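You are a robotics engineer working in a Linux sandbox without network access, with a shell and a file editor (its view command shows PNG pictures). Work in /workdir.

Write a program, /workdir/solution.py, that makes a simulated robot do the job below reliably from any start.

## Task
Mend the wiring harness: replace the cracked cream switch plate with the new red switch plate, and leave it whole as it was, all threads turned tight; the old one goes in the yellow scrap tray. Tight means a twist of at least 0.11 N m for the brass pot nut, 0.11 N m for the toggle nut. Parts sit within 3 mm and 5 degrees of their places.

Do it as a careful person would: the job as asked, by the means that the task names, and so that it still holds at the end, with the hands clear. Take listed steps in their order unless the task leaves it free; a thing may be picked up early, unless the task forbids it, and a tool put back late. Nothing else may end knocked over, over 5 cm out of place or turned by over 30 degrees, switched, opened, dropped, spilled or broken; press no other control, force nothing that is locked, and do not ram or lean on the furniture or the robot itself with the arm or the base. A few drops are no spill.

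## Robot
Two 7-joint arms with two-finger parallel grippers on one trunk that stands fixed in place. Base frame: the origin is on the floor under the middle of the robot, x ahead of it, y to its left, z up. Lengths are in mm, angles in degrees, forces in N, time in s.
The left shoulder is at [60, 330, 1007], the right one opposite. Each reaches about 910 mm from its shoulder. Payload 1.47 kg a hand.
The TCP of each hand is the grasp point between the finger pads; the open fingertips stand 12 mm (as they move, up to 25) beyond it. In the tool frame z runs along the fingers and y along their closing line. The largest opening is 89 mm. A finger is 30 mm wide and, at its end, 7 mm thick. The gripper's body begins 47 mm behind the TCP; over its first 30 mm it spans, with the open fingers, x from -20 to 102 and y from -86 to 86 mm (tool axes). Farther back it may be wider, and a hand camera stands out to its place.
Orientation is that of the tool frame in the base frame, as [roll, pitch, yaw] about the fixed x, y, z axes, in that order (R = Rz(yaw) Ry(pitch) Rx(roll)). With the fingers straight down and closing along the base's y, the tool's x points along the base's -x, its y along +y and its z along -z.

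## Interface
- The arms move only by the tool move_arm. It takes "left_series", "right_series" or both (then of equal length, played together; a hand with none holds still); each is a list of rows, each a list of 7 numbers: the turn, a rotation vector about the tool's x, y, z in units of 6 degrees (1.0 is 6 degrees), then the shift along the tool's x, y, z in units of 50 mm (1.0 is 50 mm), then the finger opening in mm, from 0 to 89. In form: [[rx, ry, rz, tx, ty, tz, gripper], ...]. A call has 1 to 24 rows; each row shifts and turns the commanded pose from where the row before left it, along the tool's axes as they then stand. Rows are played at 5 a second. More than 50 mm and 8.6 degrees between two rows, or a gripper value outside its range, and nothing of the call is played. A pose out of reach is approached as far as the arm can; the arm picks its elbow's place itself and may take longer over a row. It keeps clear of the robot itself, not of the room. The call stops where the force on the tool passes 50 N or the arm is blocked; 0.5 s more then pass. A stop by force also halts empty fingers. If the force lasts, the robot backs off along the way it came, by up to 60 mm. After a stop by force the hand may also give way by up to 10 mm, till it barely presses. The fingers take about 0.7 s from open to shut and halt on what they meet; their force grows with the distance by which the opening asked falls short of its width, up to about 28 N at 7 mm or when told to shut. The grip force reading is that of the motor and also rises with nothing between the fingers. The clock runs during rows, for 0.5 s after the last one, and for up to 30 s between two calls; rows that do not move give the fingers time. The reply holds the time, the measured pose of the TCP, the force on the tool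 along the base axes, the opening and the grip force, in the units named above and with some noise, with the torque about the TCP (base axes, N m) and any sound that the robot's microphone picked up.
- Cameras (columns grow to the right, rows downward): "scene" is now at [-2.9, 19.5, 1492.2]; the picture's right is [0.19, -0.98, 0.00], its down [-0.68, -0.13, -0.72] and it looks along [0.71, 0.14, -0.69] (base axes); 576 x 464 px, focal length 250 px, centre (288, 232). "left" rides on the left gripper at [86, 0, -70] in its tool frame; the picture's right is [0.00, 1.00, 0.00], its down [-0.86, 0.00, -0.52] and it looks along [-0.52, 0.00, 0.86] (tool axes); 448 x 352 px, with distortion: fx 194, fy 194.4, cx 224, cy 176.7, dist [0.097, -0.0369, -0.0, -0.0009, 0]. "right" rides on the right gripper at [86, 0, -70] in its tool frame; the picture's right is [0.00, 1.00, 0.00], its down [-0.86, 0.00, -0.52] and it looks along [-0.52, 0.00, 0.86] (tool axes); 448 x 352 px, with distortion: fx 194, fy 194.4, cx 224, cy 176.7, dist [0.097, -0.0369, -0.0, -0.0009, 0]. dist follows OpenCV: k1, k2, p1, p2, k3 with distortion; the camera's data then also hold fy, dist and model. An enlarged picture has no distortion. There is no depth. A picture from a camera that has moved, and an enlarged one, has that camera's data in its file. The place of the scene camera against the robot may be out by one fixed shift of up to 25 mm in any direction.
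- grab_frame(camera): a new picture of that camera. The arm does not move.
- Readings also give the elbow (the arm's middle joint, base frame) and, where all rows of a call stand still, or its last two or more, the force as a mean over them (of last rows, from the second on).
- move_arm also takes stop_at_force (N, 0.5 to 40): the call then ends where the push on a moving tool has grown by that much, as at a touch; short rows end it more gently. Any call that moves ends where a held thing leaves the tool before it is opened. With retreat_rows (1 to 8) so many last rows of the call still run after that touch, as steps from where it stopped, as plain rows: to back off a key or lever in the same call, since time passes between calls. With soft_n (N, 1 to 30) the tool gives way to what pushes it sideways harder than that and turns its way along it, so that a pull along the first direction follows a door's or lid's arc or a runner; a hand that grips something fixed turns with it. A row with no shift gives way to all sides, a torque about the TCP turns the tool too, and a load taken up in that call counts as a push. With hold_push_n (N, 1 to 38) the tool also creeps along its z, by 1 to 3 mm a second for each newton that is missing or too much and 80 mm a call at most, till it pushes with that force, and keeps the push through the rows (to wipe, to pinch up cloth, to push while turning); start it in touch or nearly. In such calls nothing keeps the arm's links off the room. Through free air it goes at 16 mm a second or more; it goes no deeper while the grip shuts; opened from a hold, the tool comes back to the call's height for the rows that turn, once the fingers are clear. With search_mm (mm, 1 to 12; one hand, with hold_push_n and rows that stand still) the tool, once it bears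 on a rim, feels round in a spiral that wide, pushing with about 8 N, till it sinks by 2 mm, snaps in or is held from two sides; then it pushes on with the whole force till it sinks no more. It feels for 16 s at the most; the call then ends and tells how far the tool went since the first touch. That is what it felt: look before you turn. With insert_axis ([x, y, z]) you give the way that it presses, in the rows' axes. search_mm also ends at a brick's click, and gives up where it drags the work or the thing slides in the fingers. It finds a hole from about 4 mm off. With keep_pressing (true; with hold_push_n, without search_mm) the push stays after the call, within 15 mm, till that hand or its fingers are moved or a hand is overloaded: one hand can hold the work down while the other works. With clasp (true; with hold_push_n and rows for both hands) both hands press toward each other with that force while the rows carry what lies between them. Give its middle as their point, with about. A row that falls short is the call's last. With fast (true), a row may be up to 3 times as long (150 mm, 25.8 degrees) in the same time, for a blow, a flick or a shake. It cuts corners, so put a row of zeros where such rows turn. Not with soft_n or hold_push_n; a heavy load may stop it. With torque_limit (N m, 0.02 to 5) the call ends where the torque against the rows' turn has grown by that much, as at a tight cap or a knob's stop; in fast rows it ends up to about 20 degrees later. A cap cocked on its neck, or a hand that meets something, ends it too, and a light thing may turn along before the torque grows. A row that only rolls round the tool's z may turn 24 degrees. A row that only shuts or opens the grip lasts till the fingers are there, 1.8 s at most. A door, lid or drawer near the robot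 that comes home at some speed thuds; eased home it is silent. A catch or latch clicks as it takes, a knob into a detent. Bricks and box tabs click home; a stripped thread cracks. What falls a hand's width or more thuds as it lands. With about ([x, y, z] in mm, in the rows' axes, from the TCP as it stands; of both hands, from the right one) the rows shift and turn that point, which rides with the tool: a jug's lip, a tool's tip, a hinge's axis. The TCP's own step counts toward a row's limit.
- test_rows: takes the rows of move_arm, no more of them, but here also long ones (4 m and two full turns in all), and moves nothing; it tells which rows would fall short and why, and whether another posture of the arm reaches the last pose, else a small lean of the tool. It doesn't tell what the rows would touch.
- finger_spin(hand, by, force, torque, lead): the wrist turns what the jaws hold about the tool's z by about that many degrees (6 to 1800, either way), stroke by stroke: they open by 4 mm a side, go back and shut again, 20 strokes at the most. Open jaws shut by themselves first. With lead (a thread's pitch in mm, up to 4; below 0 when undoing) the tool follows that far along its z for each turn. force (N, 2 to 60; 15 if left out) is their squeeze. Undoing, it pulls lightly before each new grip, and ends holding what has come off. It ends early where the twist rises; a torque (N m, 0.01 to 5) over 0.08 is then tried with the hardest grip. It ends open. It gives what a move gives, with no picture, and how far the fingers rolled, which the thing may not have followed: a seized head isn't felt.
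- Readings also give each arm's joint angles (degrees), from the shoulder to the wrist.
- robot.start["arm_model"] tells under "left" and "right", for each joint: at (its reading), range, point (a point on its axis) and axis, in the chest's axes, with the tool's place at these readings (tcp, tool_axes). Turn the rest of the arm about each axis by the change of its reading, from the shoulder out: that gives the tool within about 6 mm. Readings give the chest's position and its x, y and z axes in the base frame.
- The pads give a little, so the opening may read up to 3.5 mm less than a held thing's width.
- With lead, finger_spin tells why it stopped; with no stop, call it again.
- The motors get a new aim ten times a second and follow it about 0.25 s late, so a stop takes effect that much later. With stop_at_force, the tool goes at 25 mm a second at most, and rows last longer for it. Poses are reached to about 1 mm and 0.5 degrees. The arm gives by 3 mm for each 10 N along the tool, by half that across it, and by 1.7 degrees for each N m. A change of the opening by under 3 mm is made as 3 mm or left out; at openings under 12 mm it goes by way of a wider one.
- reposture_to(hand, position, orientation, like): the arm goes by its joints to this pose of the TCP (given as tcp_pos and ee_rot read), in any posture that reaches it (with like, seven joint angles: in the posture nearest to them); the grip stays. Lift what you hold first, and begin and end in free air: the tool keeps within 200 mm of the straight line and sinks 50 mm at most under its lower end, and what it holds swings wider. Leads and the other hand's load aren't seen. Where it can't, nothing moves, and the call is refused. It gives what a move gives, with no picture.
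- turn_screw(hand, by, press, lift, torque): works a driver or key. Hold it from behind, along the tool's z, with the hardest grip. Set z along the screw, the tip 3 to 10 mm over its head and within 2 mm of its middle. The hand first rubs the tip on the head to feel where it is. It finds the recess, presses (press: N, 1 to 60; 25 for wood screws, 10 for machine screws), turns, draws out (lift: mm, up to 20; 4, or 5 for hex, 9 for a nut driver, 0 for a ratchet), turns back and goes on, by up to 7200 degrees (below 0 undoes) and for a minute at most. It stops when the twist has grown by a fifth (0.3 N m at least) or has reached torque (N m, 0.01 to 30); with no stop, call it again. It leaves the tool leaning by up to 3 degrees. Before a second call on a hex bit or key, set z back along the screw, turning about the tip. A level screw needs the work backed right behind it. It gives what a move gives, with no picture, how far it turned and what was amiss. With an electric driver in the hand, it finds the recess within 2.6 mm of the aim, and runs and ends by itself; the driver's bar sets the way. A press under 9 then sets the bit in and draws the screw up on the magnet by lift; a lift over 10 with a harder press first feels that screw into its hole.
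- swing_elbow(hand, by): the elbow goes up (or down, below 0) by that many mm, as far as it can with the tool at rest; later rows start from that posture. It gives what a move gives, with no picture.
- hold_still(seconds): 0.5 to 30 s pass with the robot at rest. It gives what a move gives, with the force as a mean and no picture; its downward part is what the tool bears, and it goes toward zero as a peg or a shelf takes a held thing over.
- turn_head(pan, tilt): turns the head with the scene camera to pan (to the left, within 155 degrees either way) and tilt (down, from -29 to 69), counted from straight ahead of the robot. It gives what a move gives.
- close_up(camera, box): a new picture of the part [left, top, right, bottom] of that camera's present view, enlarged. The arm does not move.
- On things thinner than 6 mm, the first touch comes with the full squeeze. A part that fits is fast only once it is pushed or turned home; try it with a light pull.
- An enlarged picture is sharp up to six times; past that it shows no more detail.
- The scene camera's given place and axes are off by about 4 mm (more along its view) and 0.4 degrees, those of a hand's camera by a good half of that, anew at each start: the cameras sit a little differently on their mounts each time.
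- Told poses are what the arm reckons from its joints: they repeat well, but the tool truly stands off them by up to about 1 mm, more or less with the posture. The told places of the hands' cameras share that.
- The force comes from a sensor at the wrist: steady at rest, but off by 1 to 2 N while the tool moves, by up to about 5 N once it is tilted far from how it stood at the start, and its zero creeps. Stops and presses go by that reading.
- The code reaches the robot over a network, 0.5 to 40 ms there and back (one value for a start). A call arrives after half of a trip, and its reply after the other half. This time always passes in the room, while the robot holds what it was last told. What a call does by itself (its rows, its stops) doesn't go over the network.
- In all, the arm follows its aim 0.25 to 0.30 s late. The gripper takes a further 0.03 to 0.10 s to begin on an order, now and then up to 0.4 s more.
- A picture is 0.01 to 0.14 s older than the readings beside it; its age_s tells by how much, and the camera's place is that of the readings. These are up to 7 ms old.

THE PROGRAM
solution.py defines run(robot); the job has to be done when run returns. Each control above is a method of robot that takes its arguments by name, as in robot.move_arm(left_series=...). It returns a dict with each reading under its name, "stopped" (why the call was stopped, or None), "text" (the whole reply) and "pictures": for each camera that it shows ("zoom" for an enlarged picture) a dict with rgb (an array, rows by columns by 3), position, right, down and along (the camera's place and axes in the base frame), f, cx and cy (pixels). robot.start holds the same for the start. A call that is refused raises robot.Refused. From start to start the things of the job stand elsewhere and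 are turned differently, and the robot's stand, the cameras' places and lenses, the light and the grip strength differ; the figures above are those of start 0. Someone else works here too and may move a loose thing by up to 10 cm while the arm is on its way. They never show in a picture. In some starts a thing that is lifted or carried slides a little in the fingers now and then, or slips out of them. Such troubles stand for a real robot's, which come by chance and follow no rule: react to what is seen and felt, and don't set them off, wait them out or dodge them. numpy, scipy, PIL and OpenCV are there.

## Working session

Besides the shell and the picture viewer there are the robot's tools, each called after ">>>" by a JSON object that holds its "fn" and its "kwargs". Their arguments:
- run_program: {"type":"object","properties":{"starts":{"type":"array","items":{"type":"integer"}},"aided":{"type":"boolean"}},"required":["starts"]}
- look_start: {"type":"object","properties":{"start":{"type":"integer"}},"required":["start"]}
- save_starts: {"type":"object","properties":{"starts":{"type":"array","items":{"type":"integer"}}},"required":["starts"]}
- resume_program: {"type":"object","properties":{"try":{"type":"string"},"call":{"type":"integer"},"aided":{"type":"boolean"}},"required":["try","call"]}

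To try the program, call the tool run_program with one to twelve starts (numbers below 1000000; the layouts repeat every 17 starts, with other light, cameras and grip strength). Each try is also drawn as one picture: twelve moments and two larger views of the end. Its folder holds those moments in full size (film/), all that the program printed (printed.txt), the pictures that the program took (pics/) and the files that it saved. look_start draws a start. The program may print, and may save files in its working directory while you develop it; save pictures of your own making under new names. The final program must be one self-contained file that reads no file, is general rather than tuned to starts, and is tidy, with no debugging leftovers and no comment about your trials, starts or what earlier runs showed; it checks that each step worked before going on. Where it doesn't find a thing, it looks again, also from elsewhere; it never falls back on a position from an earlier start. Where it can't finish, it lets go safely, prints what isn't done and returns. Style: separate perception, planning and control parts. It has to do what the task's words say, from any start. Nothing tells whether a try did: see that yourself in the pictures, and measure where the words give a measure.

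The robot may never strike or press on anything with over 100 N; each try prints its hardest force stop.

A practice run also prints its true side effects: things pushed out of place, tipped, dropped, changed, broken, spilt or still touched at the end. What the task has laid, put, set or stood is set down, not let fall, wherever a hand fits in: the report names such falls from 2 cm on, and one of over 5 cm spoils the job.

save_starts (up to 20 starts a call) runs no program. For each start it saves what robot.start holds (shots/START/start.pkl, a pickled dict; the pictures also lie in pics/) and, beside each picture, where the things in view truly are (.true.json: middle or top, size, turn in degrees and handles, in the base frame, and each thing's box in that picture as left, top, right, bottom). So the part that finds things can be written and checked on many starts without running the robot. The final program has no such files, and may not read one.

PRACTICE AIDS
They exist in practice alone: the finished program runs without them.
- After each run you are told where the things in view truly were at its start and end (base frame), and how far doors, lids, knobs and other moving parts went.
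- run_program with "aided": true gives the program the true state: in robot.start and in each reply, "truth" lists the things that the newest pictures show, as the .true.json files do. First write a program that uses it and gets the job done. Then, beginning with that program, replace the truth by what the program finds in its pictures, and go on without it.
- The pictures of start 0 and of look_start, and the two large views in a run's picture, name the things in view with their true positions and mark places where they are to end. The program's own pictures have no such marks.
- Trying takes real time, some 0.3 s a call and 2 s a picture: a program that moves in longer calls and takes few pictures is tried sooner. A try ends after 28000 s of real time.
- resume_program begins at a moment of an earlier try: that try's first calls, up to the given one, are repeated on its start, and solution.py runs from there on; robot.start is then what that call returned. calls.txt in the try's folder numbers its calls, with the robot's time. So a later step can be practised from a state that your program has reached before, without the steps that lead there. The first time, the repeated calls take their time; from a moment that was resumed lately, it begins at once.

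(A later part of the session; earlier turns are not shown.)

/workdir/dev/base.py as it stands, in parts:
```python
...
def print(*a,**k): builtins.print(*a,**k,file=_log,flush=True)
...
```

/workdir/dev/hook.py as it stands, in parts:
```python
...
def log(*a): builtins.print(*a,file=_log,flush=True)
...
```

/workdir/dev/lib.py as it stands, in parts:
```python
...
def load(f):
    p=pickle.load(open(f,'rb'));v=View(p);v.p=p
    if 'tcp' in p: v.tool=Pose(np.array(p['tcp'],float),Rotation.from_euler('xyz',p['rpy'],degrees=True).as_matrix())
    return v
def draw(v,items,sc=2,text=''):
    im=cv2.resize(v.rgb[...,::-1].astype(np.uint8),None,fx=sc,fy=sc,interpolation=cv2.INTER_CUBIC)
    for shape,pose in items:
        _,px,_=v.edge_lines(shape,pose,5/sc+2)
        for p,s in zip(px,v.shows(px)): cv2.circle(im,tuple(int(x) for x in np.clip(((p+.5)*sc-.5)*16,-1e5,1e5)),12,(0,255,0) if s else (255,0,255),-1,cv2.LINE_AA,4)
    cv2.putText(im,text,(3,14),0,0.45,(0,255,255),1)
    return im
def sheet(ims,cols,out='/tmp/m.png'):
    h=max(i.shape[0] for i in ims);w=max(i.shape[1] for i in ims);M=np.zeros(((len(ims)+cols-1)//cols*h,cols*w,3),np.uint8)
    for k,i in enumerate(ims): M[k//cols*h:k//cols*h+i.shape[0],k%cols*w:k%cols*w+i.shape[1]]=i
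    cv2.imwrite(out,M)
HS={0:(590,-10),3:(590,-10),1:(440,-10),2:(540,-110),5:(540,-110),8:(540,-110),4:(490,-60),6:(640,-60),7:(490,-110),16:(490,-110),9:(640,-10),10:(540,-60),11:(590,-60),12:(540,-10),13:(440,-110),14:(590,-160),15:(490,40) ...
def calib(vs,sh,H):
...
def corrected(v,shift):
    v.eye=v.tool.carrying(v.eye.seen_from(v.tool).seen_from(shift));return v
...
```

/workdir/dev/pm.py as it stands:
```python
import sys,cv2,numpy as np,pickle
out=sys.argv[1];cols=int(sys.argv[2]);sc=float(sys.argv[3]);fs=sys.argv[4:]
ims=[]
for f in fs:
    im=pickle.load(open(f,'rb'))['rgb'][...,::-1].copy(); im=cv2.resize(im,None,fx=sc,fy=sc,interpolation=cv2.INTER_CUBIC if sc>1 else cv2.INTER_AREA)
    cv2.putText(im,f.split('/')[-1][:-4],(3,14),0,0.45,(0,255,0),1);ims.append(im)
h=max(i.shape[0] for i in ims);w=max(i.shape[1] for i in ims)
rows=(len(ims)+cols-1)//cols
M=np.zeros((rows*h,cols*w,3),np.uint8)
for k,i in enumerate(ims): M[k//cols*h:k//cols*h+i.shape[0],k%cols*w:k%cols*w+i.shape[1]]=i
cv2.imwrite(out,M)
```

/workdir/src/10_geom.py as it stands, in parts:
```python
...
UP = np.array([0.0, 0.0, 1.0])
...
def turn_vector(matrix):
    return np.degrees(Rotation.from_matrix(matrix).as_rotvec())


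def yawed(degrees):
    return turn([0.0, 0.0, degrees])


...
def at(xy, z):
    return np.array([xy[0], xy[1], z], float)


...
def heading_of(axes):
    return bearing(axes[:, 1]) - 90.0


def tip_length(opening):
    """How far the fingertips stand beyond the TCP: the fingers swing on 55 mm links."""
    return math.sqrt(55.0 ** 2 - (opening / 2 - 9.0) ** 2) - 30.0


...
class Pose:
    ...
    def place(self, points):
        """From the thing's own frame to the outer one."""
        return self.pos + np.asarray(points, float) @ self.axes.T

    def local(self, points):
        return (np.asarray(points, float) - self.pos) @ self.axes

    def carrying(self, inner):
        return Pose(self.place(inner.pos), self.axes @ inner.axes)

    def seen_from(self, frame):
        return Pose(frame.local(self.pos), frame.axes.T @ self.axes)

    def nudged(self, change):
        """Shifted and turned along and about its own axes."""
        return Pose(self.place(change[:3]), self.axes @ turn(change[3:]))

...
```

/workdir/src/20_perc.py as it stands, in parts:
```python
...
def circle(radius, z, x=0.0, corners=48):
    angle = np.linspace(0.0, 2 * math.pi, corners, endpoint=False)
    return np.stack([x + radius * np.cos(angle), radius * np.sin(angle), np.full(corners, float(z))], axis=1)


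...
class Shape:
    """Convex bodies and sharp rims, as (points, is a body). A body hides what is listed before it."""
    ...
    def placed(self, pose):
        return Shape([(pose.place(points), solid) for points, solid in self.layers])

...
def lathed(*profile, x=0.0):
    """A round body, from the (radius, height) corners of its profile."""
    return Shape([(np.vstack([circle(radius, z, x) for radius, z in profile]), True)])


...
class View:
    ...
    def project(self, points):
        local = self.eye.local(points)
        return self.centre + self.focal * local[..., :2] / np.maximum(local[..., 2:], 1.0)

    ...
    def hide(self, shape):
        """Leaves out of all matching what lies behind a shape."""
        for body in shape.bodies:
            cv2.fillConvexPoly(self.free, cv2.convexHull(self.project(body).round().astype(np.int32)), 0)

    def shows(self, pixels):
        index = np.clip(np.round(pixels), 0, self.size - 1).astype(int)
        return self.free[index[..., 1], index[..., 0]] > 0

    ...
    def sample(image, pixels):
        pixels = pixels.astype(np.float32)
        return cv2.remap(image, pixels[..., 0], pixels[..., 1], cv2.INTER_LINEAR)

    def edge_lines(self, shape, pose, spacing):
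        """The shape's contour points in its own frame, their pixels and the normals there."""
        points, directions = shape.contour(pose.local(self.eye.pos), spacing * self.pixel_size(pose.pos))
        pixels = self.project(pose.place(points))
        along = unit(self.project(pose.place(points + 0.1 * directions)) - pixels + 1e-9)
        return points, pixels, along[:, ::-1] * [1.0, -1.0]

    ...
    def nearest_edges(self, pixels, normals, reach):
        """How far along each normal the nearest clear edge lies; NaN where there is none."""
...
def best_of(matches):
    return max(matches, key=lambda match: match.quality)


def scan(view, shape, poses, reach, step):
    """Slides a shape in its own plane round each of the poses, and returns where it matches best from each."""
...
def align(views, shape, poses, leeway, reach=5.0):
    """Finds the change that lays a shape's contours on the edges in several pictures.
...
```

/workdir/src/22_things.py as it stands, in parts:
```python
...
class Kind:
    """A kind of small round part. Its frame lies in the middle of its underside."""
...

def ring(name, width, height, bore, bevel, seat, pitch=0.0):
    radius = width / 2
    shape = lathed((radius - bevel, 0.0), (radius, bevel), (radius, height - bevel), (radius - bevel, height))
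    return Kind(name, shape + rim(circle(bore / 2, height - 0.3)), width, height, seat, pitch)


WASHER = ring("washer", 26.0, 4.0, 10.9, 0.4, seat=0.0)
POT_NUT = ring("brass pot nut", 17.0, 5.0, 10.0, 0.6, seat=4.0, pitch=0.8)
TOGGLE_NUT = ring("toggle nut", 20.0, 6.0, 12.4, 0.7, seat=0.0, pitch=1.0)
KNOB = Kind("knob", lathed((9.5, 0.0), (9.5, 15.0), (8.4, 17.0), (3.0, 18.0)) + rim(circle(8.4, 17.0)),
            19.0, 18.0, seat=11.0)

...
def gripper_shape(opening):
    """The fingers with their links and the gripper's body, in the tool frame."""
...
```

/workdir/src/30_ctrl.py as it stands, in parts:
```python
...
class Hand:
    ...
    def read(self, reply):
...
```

View /tmp/m.png

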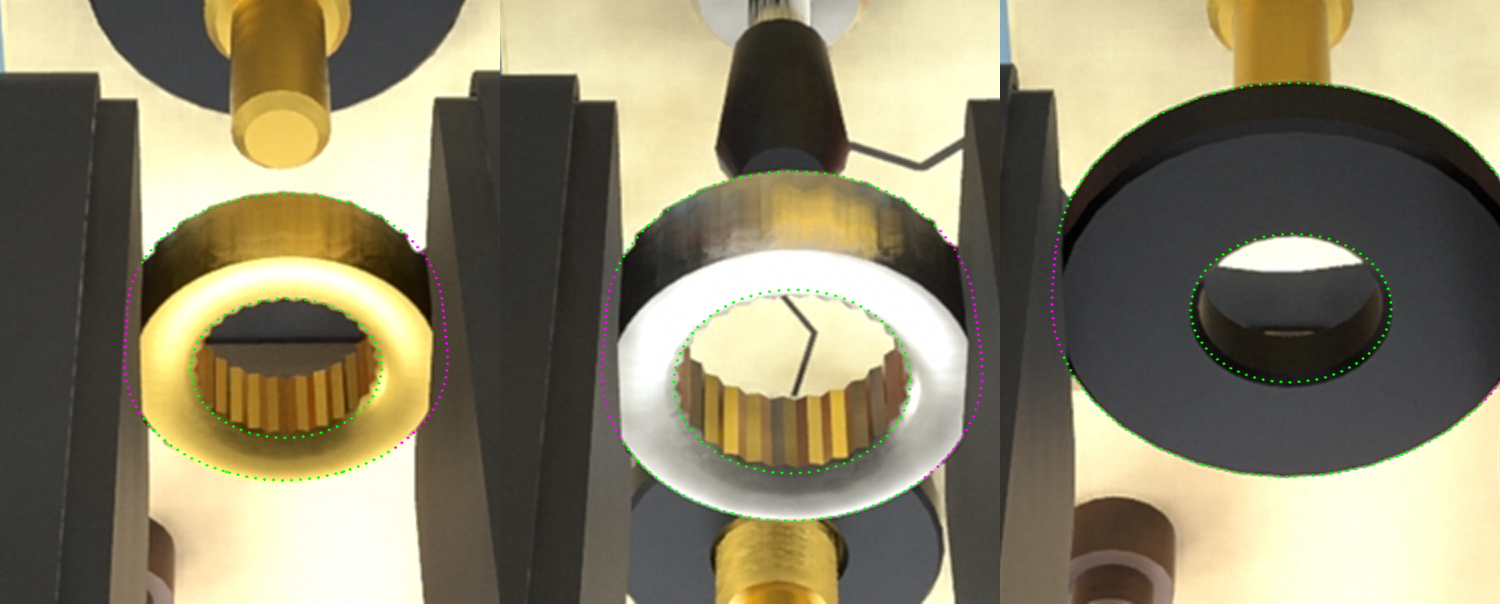

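```bash
cd /workdir && cat > /tmp/z.py <<'EOF'
exec(open('/workdir/dev/lib.py').read())
BARE=BASE+PLATE+BUSHING[END_POT]+STEM[END_POT]+BUSHING[0]+STEM[0]+BUSHING[TOGGLE]+STEM[TOGGLE]
fs=sorted(glob.glob(f'runs/012_start12/p*.pkl'))
H=Pose(at(HS[12],944),yawed(90))
for ii in ((-9,-6,-3),(-9,-3),(-9,-8,-7,-3,-2,-1),range(-9,0)):
    vs=[load(fs[i]) for i in ii]
    h,sft=calib([load(fs[i]) for i in(-9,-6,-3)],BARE,H)
    def split(c): return h.nudged([*c[:3],0,0,c[3]]),sft.nudged([c[4],c[5],0,*c[6:]])
    def poses(c):
        h,s=split(c);return [v.tool.carrying(s).carrying(h.seen_from(v.tool)) for v in vs]
    h,sft=split(align(vs,BARE,poses,[3,3,3,1,3,3,.3,.3,.2],5));print(h.pos-H.pos,sft.pos,turn_vector(sft.axes))
for i in range(-9,0):
    v=corrected(load(fs[i]),sft);print(v.p['rpy'],fit(v,BARE,h,[1,1,0,0,0,0]).pose.pos-h.pos)
ims=[]
for f in ('runs/014_start12/p0120.pkl','runs/012_start12/p0084.pkl','runs/012_start12/p0216.pkl'):
    v=corrected(load(f),sft);op=v.p['op'];print(op)
    t=tip_length(op)
    sh=Shape([(np.array([[15,s*op/2,t],[15,s*(op/2+7),t],[15,s*(op/2+7),t-25],[15,s*op/2,t-25]]),False) for s in(1,-1)])
    ims.append(draw(v,[(sh,Pose(v.tool.pos-1.33*UP,v.tool.axes))],1.5))
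sheet(ims,3)
EOF
python3 /tmp/z.py; grep -n "op 1[5-7]" runs/012_start12/log.txt | sed -n 3,12p | cut -c1-170
```

```text
[ 1.06 -1.04 -1.35] [-0.04  2.47  0.  ] [ 0.29 -0.11 -0.  ]
[ 1.03 -1.04 -0.76] [0.12 2.53 0.  ] [ 0.31  0.11 -0.  ]
[ 1.08 -0.88 -1.04] [-0.22  2.27 -0.  ] [ 0.17  0.07 -0.06]
[ 1.09 -0.91 -1.23] [ 0.21  2.33 -0.  ] [ 0.21 -0.21 -0.06]
[180.0, 0.0, 89.9] [-0.01  0.04  0.  ]
[180.0, 0.0, 89.9] [-0.04  0.12  0.  ]
[180.0, 0.0, 89.9] [ 0.04 -0.24  0.  ]
[-179.8, 0.0, 0.0] [-0.09 -0.02  0.  ]
[-179.8, 0.0, 0.1] [ 0.03 -0.13  0.  ]
[-179.8, 0.0, 0.1] [0.41 0.2  0.  ]
[180.0, 0.0, -90.0] [-0.01 -0.59  0.  ]
[180.0, 0.0, -90.0] [0.04 0.02 0.  ]
[180.0, 0.0, -90.0] [-0.05  0.12  0.  ]
0.0
24.8
27.7
62:43 r1  t63 [539.8, -63.4, 973.9] [-179.9, 0.2, -81.3] j7 103.0 F [-1.6, -0.4, 0.5] Tz -0.02 op 15.5 28.5
63:44 r10  t66 [540.5, -64.9, 974.3] [179.9, 0.1, 143.9] j7 -116.3 F [-0.3, -3.0, -0.1] Tz 0.02 op 15.5 27.7
67:47 r1  t70 [539.8, -64.0, 973.9] [-179.8, -0.1, -81.4] j7 103.4 F [-1.4, 0.2, 0.9] Tz -0.01 op 15.5 27.6
68:48 r10  t73 [540.0, -64.3, 974.6] [179.9, 0.2, 143.8] j7 -116.0 F [-0.4, -2.3, 0.4] Tz -0.02 op 15.5 27.7
72:51 r1  t77 [539.8, -63.8, 974.0] [-179.9, 0.0, -81.3] j7 103.3 F [-1.7, 0.0, 1.0] Tz -0.02 op 15.5 28.1
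73:52 r10  t80 [540.5, -64.6, 974.3] [180.0, 0.1, 143.8] j7 -116.2 F [0.0, -2.2, -0.2] Tz 0.01 op 15.5 27.4
78:55 r1  t84 [539.3, -64.7, 973.9] [-179.9, 0.1, -81.3] j7 103.1 F [-1.8, -2.5, 1.5] Tz 0.02 op 15.5 27.3
80:56 r10  t87 [539.4, -64.6, 974.2] [-180.0, 0.0, 143.8] j7 -116.1 F [-3.8, -2.8, 2.2] Tz -0.01 op 15.5 28.1
85:59 r1  t92 [539.3, -64.0, 974.0] [-179.9, 0.1, -81.4] j7 104.6 F [-2.2, -0.8, 1.0] Tz -0.01 op 15.5 27.6
87:60 r10  t94 [539.6, -64.9, 974.3] [179.9, 0.1, 143.7] j7 -115.3 F [-0.2, -0.8, -0.3] Tz -0.01 op 15.5 28.2
```

View /tmp/m.png

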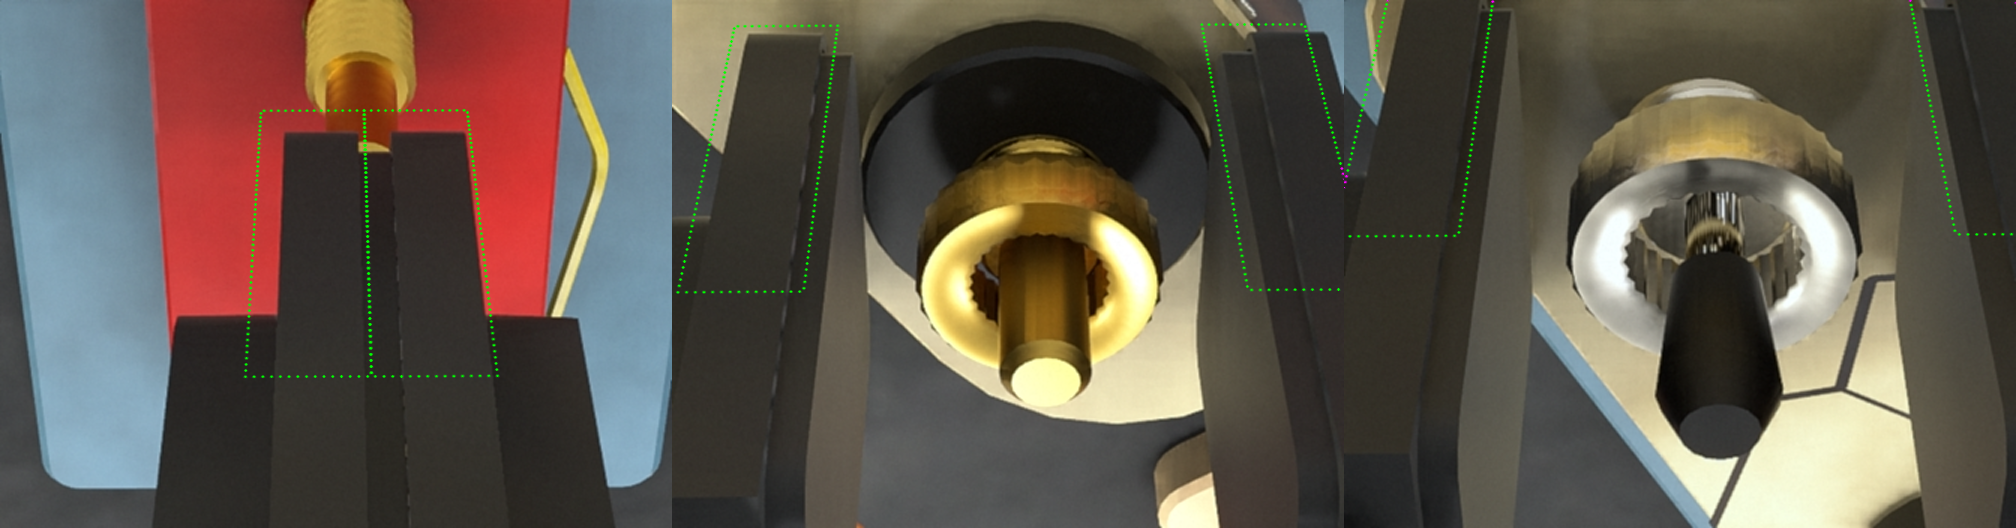

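```bash
cd /workdir && cat > /tmp/z.py <<'EOF'
exec(open('/workdir/dev/lib.py').read())
BARE=BASE+PLATE+BUSHING[END_POT]+STEM[END_POT]+BUSHING[0]+STEM[0]+BUSHING[TOGGLE]+STEM[TOGGLE]
data={POT_NUT.name:[],TOGGLE_NUT.name:[],WASHER.name:[]}
for s in (12,4,10,16):
    fs=sorted(glob.glob(f'runs/012_start{s}/p*.pkl'))
    H=Pose(at(HS[s],944),yawed(90))
    h,sft=calib([load(fs[i]) for i in(-9,-6,-3)],BARE,H)
    for i,k,b in ((3,POT_NUT,-.9),(6,POT_NUT,-.9),(11,TOGGLE_NUT,-.9),(12,WASHER,.5),(13,WASHER,.5)):
        v=corrected(load(fs[i]),sft);op=v.p['op'];v.hide(gripper_shape(op).placed(v.tool))
        p0=Pose(v.tool.place([0,0,tip_length(op)+b])+(h.pos[2]-944)*UP,yawed(heading_of(v.tool.axes)))
        m=best_of(scan(v,k.shape,[p0],4,.5));m=fit(v,k.shape,m.pose,[2,1,0,0,0,0],8)
        data[k.name].append((v,m.pose,p0))
def make(q,h):
    r,bev,bore,bz=q
    return lathed((r-bev,0),(r,bev),(r,h-bev),(r-bev,h))+rim(circle(bore,h-bz))+rim(circle(r-bev*0.6,h-bev*0.4))
def score(sh,items):
    t=0
    for v,p,_ in items:
        p=fit(v,sh,p,[1,1,.3,0,.5,0],4).pose
        _,px,n=v.edge_lines(sh,p,3);o=v.nearest_edges(px,n,4)[v.shows(px)]
        t+=np.nan_to_num(np.exp(-o**2/3)).mean()
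    return t/len(items)
for k,q in ((POT_NUT,[8.5,.6,4.85,.3]),(TOGGLE_NUT,[10,.7,6.05,.3]),(WASHER,[13,.6,5.25,.4])):
    q=np.array(q);it=data[k.name][::2] if k is WASHER else data[k.name][:6];best=score(make(q,k.height),it)
    for st in (.2,.1):
        for j in range(4):
            for d in (st,-st):
                while True:
                    q2=q.copy();q2[j]+=d
                    if q2[1]<.05:break
                    sc=score(make(q2,k.height),it)
                    if sc>best:best,q=sc,q2
                    else:break
    print(k.name,q,best)
    for v,p,p0 in data[k.name]:
        m=fit(v,make(q,k.height),p,[2,1,2,1,5,0],8);print('   ',p0.local(p.pos),p0.local(m.pose.pos),turn_vector(p0.axes.T@m.pose.axes),round(m.quality,2))
EOF
time python3 /tmp/z.py
```

```text
brass pot nut [8.5  0.5  5.05 0.4 ] 0.7380762686637689
    [2.14 0.82 0.  ] [ 2.18  0.81 -0.01] [-0.11  1.84  0.  ] 0.87
    [1.81 0.53 0.  ] [ 2.35  0.52 -0.52] [-0.06  0.72  0.  ] 0.88
    [0.56 0.69 0.  ] [0.51 0.68 0.07] [0.37 1.86 0.  ] 0.89
    [0.07 0.24 0.  ] [ 1.39  0.19 -1.3 ] [0.38 0.76 0.  ] 0.88
    [-0.57 -1.01  0.  ] [-1.02 -1.18  0.19] [-0.83  3.29  0.  ] 0.91
    [-1.53 -0.72  0.  ] [-1.93 -0.66  0.41] [ 0.77  1.55 -0.  ] 0.89
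    [-0.18 -0.1   0.  ] [-0.4  -0.04  0.23] [0.3  2.46 0.  ] 0.89
    [0.72 0.04 0.  ] [ 1.47  0.06 -0.73] [ 0.39  0.55 -0.  ] 0.88
toggle nut [10.2   0.8   6.05  0.6 ] 0.758303281824524
    [1.44 0.86 0.  ] [1.69 0.83 0.17] [-0.01 -1.6  -0.  ] 0.76
    [0.08 0.62 0.  ] [0.32 0.48 0.11] [-0.07  1.37  0.  ] 0.78
    [ 0.06 -0.53  0.  ] [-0.09 -0.45  0.54] [ 0.64 -0.85  0.  ] 0.78
    [-0.02 -0.1   0.  ] [-0.09 -0.13  0.6 ] [ 0.62  0.97 -0.  ] 0.79
washer [13.    0.5   5.45  0.2 ] 0.8254461153210425
    [1.09 0.78 0.  ] [ 0.98  0.77 -0.03] [-0.19  1.7  -0.  ] 0.94
    [0.65 0.75 0.  ] [ 1.02  0.77 -0.56] [-0.02  1.45  0.  ] 0.92
    [-1.08  0.77  0.  ] [-0.64  0.75 -0.59] [-0.09  1.32  0.  ] 0.91
    [0.33 0.3  0.  ] [0.23 0.34 0.02] [0.44 1.55 0.  ] 0.94
    [-0.9  -0.61  0.  ] [-0.13 -0.6  -1.08] [-0.18  1.52  0.  ] 0.96
    [-0.36 -0.92  0.  ] [ 0.1  -0.85 -0.63] [ 0.52  1.47 -0.  ] 0.95
    [ 0.06 -0.03  0.  ] [-0.21 -0.03  0.16] [ 0.05  1.7  -0.  ] 0.92
    [-0.48 -0.09  0.  ] [-0.71 -0.02  0.18] [0.68 1.55 0.  ] 0.94
real	0m14.076s
user	0m14.013s
sys	0m0.203s
```

```bash
cd /workdir && python3 - <<'EOF'
s=open('src/22_things.py').read()
a=s.index('def ring(');b=s.index('KNOB = ')
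s=s[:a]+'''def ring(name, width, height, bore, bevel, seat, pitch=0.0):
    radius = width / 2
    body = lathed((radius - bevel, 0.0), (radius, bevel), (radius, height - bevel), (radius - bevel, height))
    rims = rim(circle(bore / 2, height - 0.7 * bevel)) + rim(circle(radius - 0.6 * bevel, height - 0.4 * bevel))
    return Kind(name, body + rims, width, height, seat, pitch)


WASHER = ring("washer", 26.0, 4.0, 10.8, 0.5, seat=0.0)
POT_NUT = ring("brass pot nut", 17.0, 5.0, 10.1, 0.5, seat=4.0, pitch=0.8)
TOGGLE_NUT = ring("toggle nut", 20.2, 6.0, 12.1, 0.7, seat=0.0, pitch=1.0)
'''+s[b:]
open('src/22_things.py','w').write(s)
EOF
python3 dev/pm.py /tmp/m.png 4 1 runs/015_start12/p0{003,005,019,021,072,074,179,181,187}.pkl runs/019_start12/p00{12,14,18}.pkl
```

```text
(no output)
```

View /tmp/m.png

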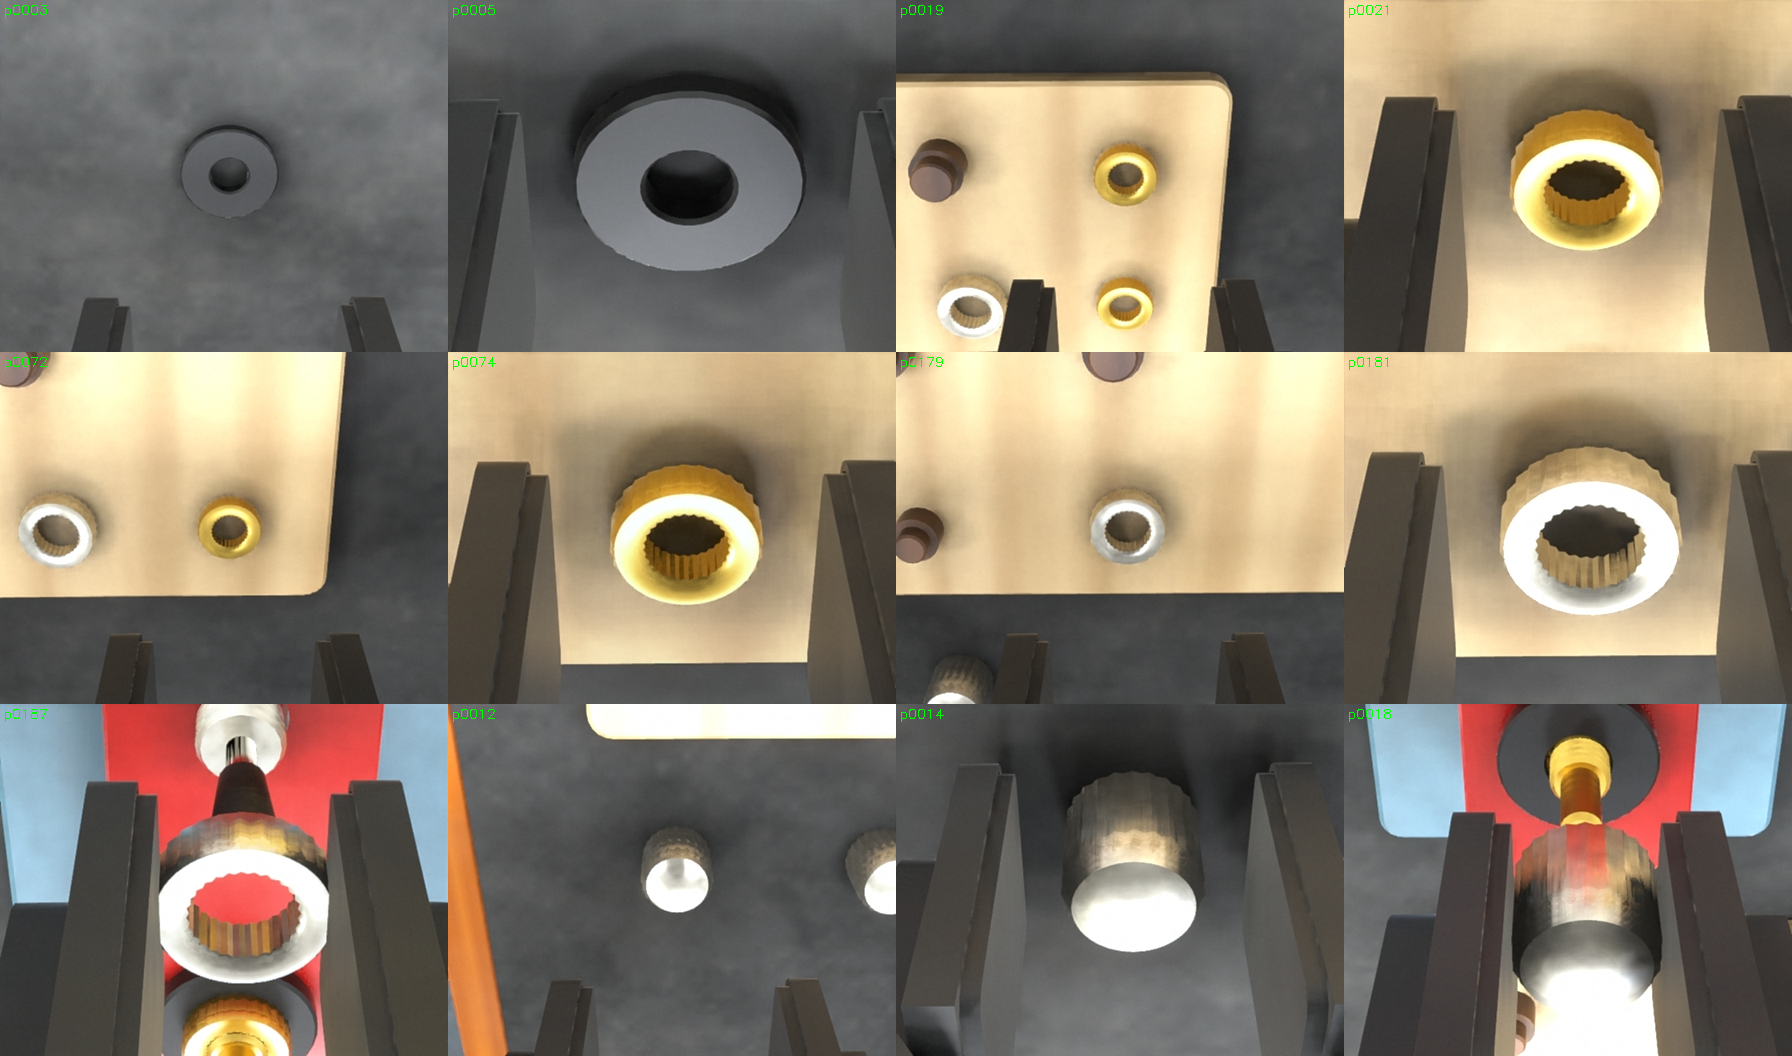

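```bash
cd /workdir && cat > /tmp/z.py <<'EOF'
exec(open('/workdir/dev/lib.py').read())
ims=[]
for d in sorted(glob.glob('runs/021_start*')):
    v=load(sorted(glob.glob(d+'/p*.pkl'))[0]);s=int(d.split('start')[1])
    xs=np.arange(1000,280,-2.);ys=np.arange(450,-560,-2.)
    P=np.dstack([*np.meshgrid(xs,ys,indexing='ij'),np.full((len(xs),len(ys)),905.)])
    im=v.sample(v.rgb,v.project(P))
    col=lambda x,y,z:np.median(v.sample(v.rgb,v.project(np.array([[[x+a,y+b,z] for a in(-2,0,2) for b in(-2,0,2)]])))[0],axis=0)
    H=HS[s];T={t['name']:t for t in v.p['truth']}
    b=np.median(im.reshape(-1,3),axis=0)
    f=lambda c:np.array([np.log((c[0]+4)/(c[1]+4))-np.log((b[0]+4)/(b[1]+4)),np.log((c[2]+4)/(c[1]+4))-np.log((b[2]+4)/(b[1]+4)),np.log((c[1]+4)/(b[1]+4))])
    print(s,b,'base',f(col(H[0]-28,H[1]+60,908)),'cream',f(col(H[0],H[1]+28,944)),'red',f(col(*T['new red switch plate']['centre'])),'tray',f(col(*T['scrap']['top'][:2],904)),'wood',f(col(H[0]+62,H[1]-178,908)),'bench',f(col(H[0]+20,H[1]-330,900)),'floor',f(col(H[0]-30,H[1]+330,900)))
    ims.append(im[...,::-1].astype(np.uint8))
sheet(ims,3)
EOF
python3 /tmp/z.py
```

```text
1 [57.25 52.78 50.94] base [-0.32  0.12 -0.31] cream [ 0.01 -0.12  1.02] red [ 0.49 -0.27 -0.2 ] tray [ 0.13 -0.97  1.08] wood [ 0.08 -0.26  1.12] bench [-0.07  0.03  0.04] floor [-0.03 -0.07  1.02]
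11 [79.34 50.72 40.75] base [-0.52  0.17  0.36] cream [-0.25 -0.13  1.26] red [ 0.6  -0.05  0.15] tray [-0.11 -0.96  1.11] wood [-0.15 -0.2   1.19] bench [-0.29  0.04 -0.02] floor [-0.26 -0.03  1.09]
13 [63.27 51.78 48.23] base [-0.48  0.17  0.44] cream [-0.13 -0.21  1.05] red [ 1.    0.02 -0.15] tray [-0.02 -0.93  1.04] wood [-0.06 -0.22  1.11] bench [-0.22  0.03 -0.16] floor [-0.19 -0.05  0.99]
14 [68.35 47.59 41.23] base [-0.4   0.08 -0.34] cream [-0.05 -0.43  0.31] red [ 0.55 -0.65 -0.52] tray [-0.03 -1.    1.15] wood [ 0.06 -0.37  0.37] bench [-0.2   0.02 -0.16] floor [-0.19 -0.07  1.13]
15 [59.43 50.   45.12] base [-0.34  0.14  0.54] cream [-0.06 -0.18  1.3 ] red [ 0.7  -0.03  0.33] tray [ 0.09 -1.08  1.12] wood [ 0.02 -0.22  1.22] bench [-0.11  0.04  0.07] floor [-0.08 -0.07  1.03]
3 [48.53 41.09 37.16] base [-0.4   0.15  0.47] cream [-0.06 -0.21  1.34] red [ 0.95 -0.09  0.02] tray [ 0.06 -1.08  1.21] wood [ 0.02 -0.29  1.2 ] bench [-0.14  0.02  0.  ] floor [-0.11 -0.09  1.18]
6 [61.19 43.24 37.29] base [-0.49  0.17  0.33] cream [-0.16 -0.21  1.28] red [ 0.77 -0.06  0.15] tray [-0.04 -1.05  1.18] wood [-0.07 -0.25  1.21] bench [-0.22  0.02 -0.03] floor [-0.19 -0.07  1.05]
9 [48.94 49.44 50.  ] base [-0.38  0.14  0.27] cream [-0.02 -0.21  1.32] red [ 0.18 -0.05  0.97] tray [ 0.09 -1.03  1.2 ] wood [ 0.04 -0.24  1.29] bench [-0.12  0.02  0.08] floor [-0.09 -0.09  1.08]
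```

View /tmp/m.png

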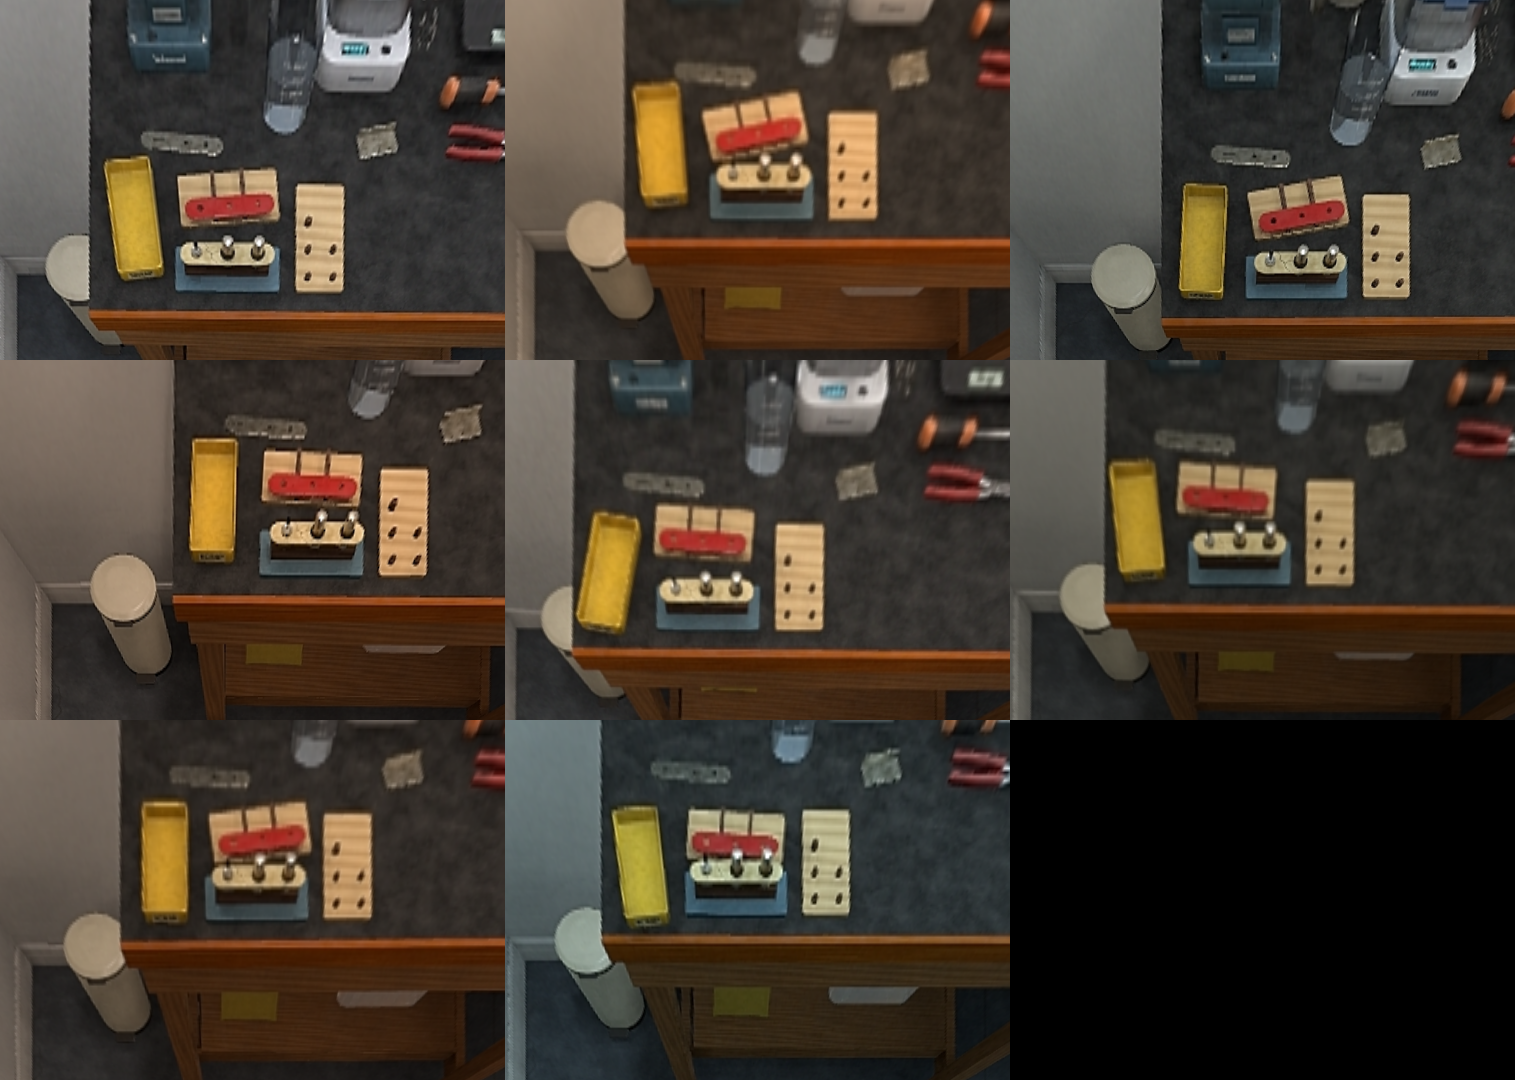

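```bash
cd /workdir && grep -h "KNOB" runs/019_start12/log.txt runs/020_start12/log.txt | cut -c1-130; grep -h -B1 -A1 "heard" runs/012_start12/log.txt | cut -c1-170 | head -8; grep -h ">>" runs/0{12,13,14,15,18}_start12/log.txt | sed 's/[0-9.]\+/N/g' | sort | uniq -c | sort -rn | cut -c1-190; python3 -c "
import pickle;s=pickle.load(open('shots/3/start.pkl','rb'));print(list(s));print({k:v for k,v in s['pictures']['right'].items() if k!='rgb'})"
```

```text
KNOB [ 0.  -0.2  1.7] [ 0.1 -0.7 -0.3] [([540.0, -64.0, 965.0], -90.0, 0)]
KNOB 5 [ 0.  -0.2  1.6] [-0.1 -0.8  0.1] [([540.0, -64.0, 965.0], -90.0, 0)]
KNOB 10 [ 0.  -0.2  1.6] [-0.1 -0.6  0.6] [([540.0, -64.0, 965.0], -90.0, 0)]
    a.touch(972,force=f);log('KNOB',f,a.pos-at(P,984),a.force,kz(robot,P))
KNOB [-0.2  0.   8.8] [-0.4 -1.1 -0.5] [([540.0, -64.0, 973.0], -77.0, 0)]
KNOB let go [([540.0, -64.0, 965.0], -71.0, 0)]
KNOB top [540.2 -64.  998.6]
KNOB push 6 [540.5 -63.7 998.4] [-1.79 -1.09  4.98] [([540.0, -64.0, 965.0], -71.0, 0)]
KNOB push 10 [540.5 -63.6 998.4] [-3.49 -2.18  9.05] [([540.0, -64.0, 965.0], -71.0, 1)]
KNOB push 14 [540.6 -63.6 998.3] [-4.95 -3.06 12.85] [([540.0, -64.0, 965.0], -71.0, 1)]
KNOB push 18 [540.4 -63.5 997.6] [-5.89 -3.37 15.98] [([540.0, -64.0, 964.0], -71.0, 1)]
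KNOB push 22 [540.5 -63.5 997.6] [-7.75 -5.05 20.3 ] [([540.0, -64.0, 964.0], -71.0, 1)]
KNOB push 26 [540.5 -63.6 997.6] [-9.4  -6.11 24.78] [([540.0, -64.0, 964.0], -71.0, 1)]
    a.adopt_pose();a.rise(1020,slack=15,rest=1);log('KNOB off',a.pos-a.aim);rep(a,at(P,1008),downward(-90))
11 r4  t14 [540.5, -64.7, 1000.1] [179.9, -0.2, 90.2] j7 -66.2 F [0.4, -0.1, -0.3] Tz 0.0 op 18.8 28.2
     >> heard: pop
     TRUTH domkno[540,-64,982]/-90/0
--
25 r4  t32 [540.2, -9.6, 999.8] [180.0, 0.0, 89.7] j7 -60.7 F [0.2, 0.0, -0.4] Tz -0.01 op 18.8 27.8
     >> heard: pop
     TRUTH domkno[540,-10,981]/-90/0
     56      >> stopped in row N (right hand): touch
      6      >> stopped in row N (right hand): the torque grew by the amount asked
      3      >> stopped in row N (right hand): it sank and bears again, or is held from two sides
      3      >> right hand out of reach, approached as far as the arm can: row N (row N: joint N at its end (N is at the shoulder); short by N mm and N degrees)
      2      >> stopped in row N (left hand): touch
      2      >> heard: pop
      1      >> the right tool went since the first touch: [-N, N, -N]
      1      >> the right tool went since the first touch: [-N, -N, N]
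      1      >> the right tool went since the first touch: [-N, -N, -N]
      1      >> strokes: N
      1      >> stopped: the twist at the wrist rose to the torque asked for
      1      >> fingers rolled: N
['stopped', 'text', 'clock', 'left_tcp_pos', 'left_ee_rot', 'left_force', 'left_wrist_torque', 'left_opening', 'left_finger_force', 'left_joint angles', 'left_elbow', 'right_tcp_pos', 'right_ee_rot', 'right_force', 'right_wrist_torque', 'right_opening', 'right_finger_force', 'right_joint angles', 'right_elbow', 'chest position', 'chest axes', 'head pan, tilt', 'pictures', 'arm_model']
{'position': array([ 260.6, -181.1, 1299.7]), 'right': array([ 3.e-04,  1.e+00, -7.e-04]), 'down': array([8.554e-01, 2.000e-04, 5.179e-01]), 'along': array([ 5.179e-01, -8.000e-04, -8.554e-01]), 'f': 194.0, 'cx': 224.0, 'cy': 176.7, 'fy': 194.4, 'dist': array([ 0.097 , -0.0369, -0.    , -0.0009,  0.    ]), 'model': 'radial', 'age_s': 0.027}
```

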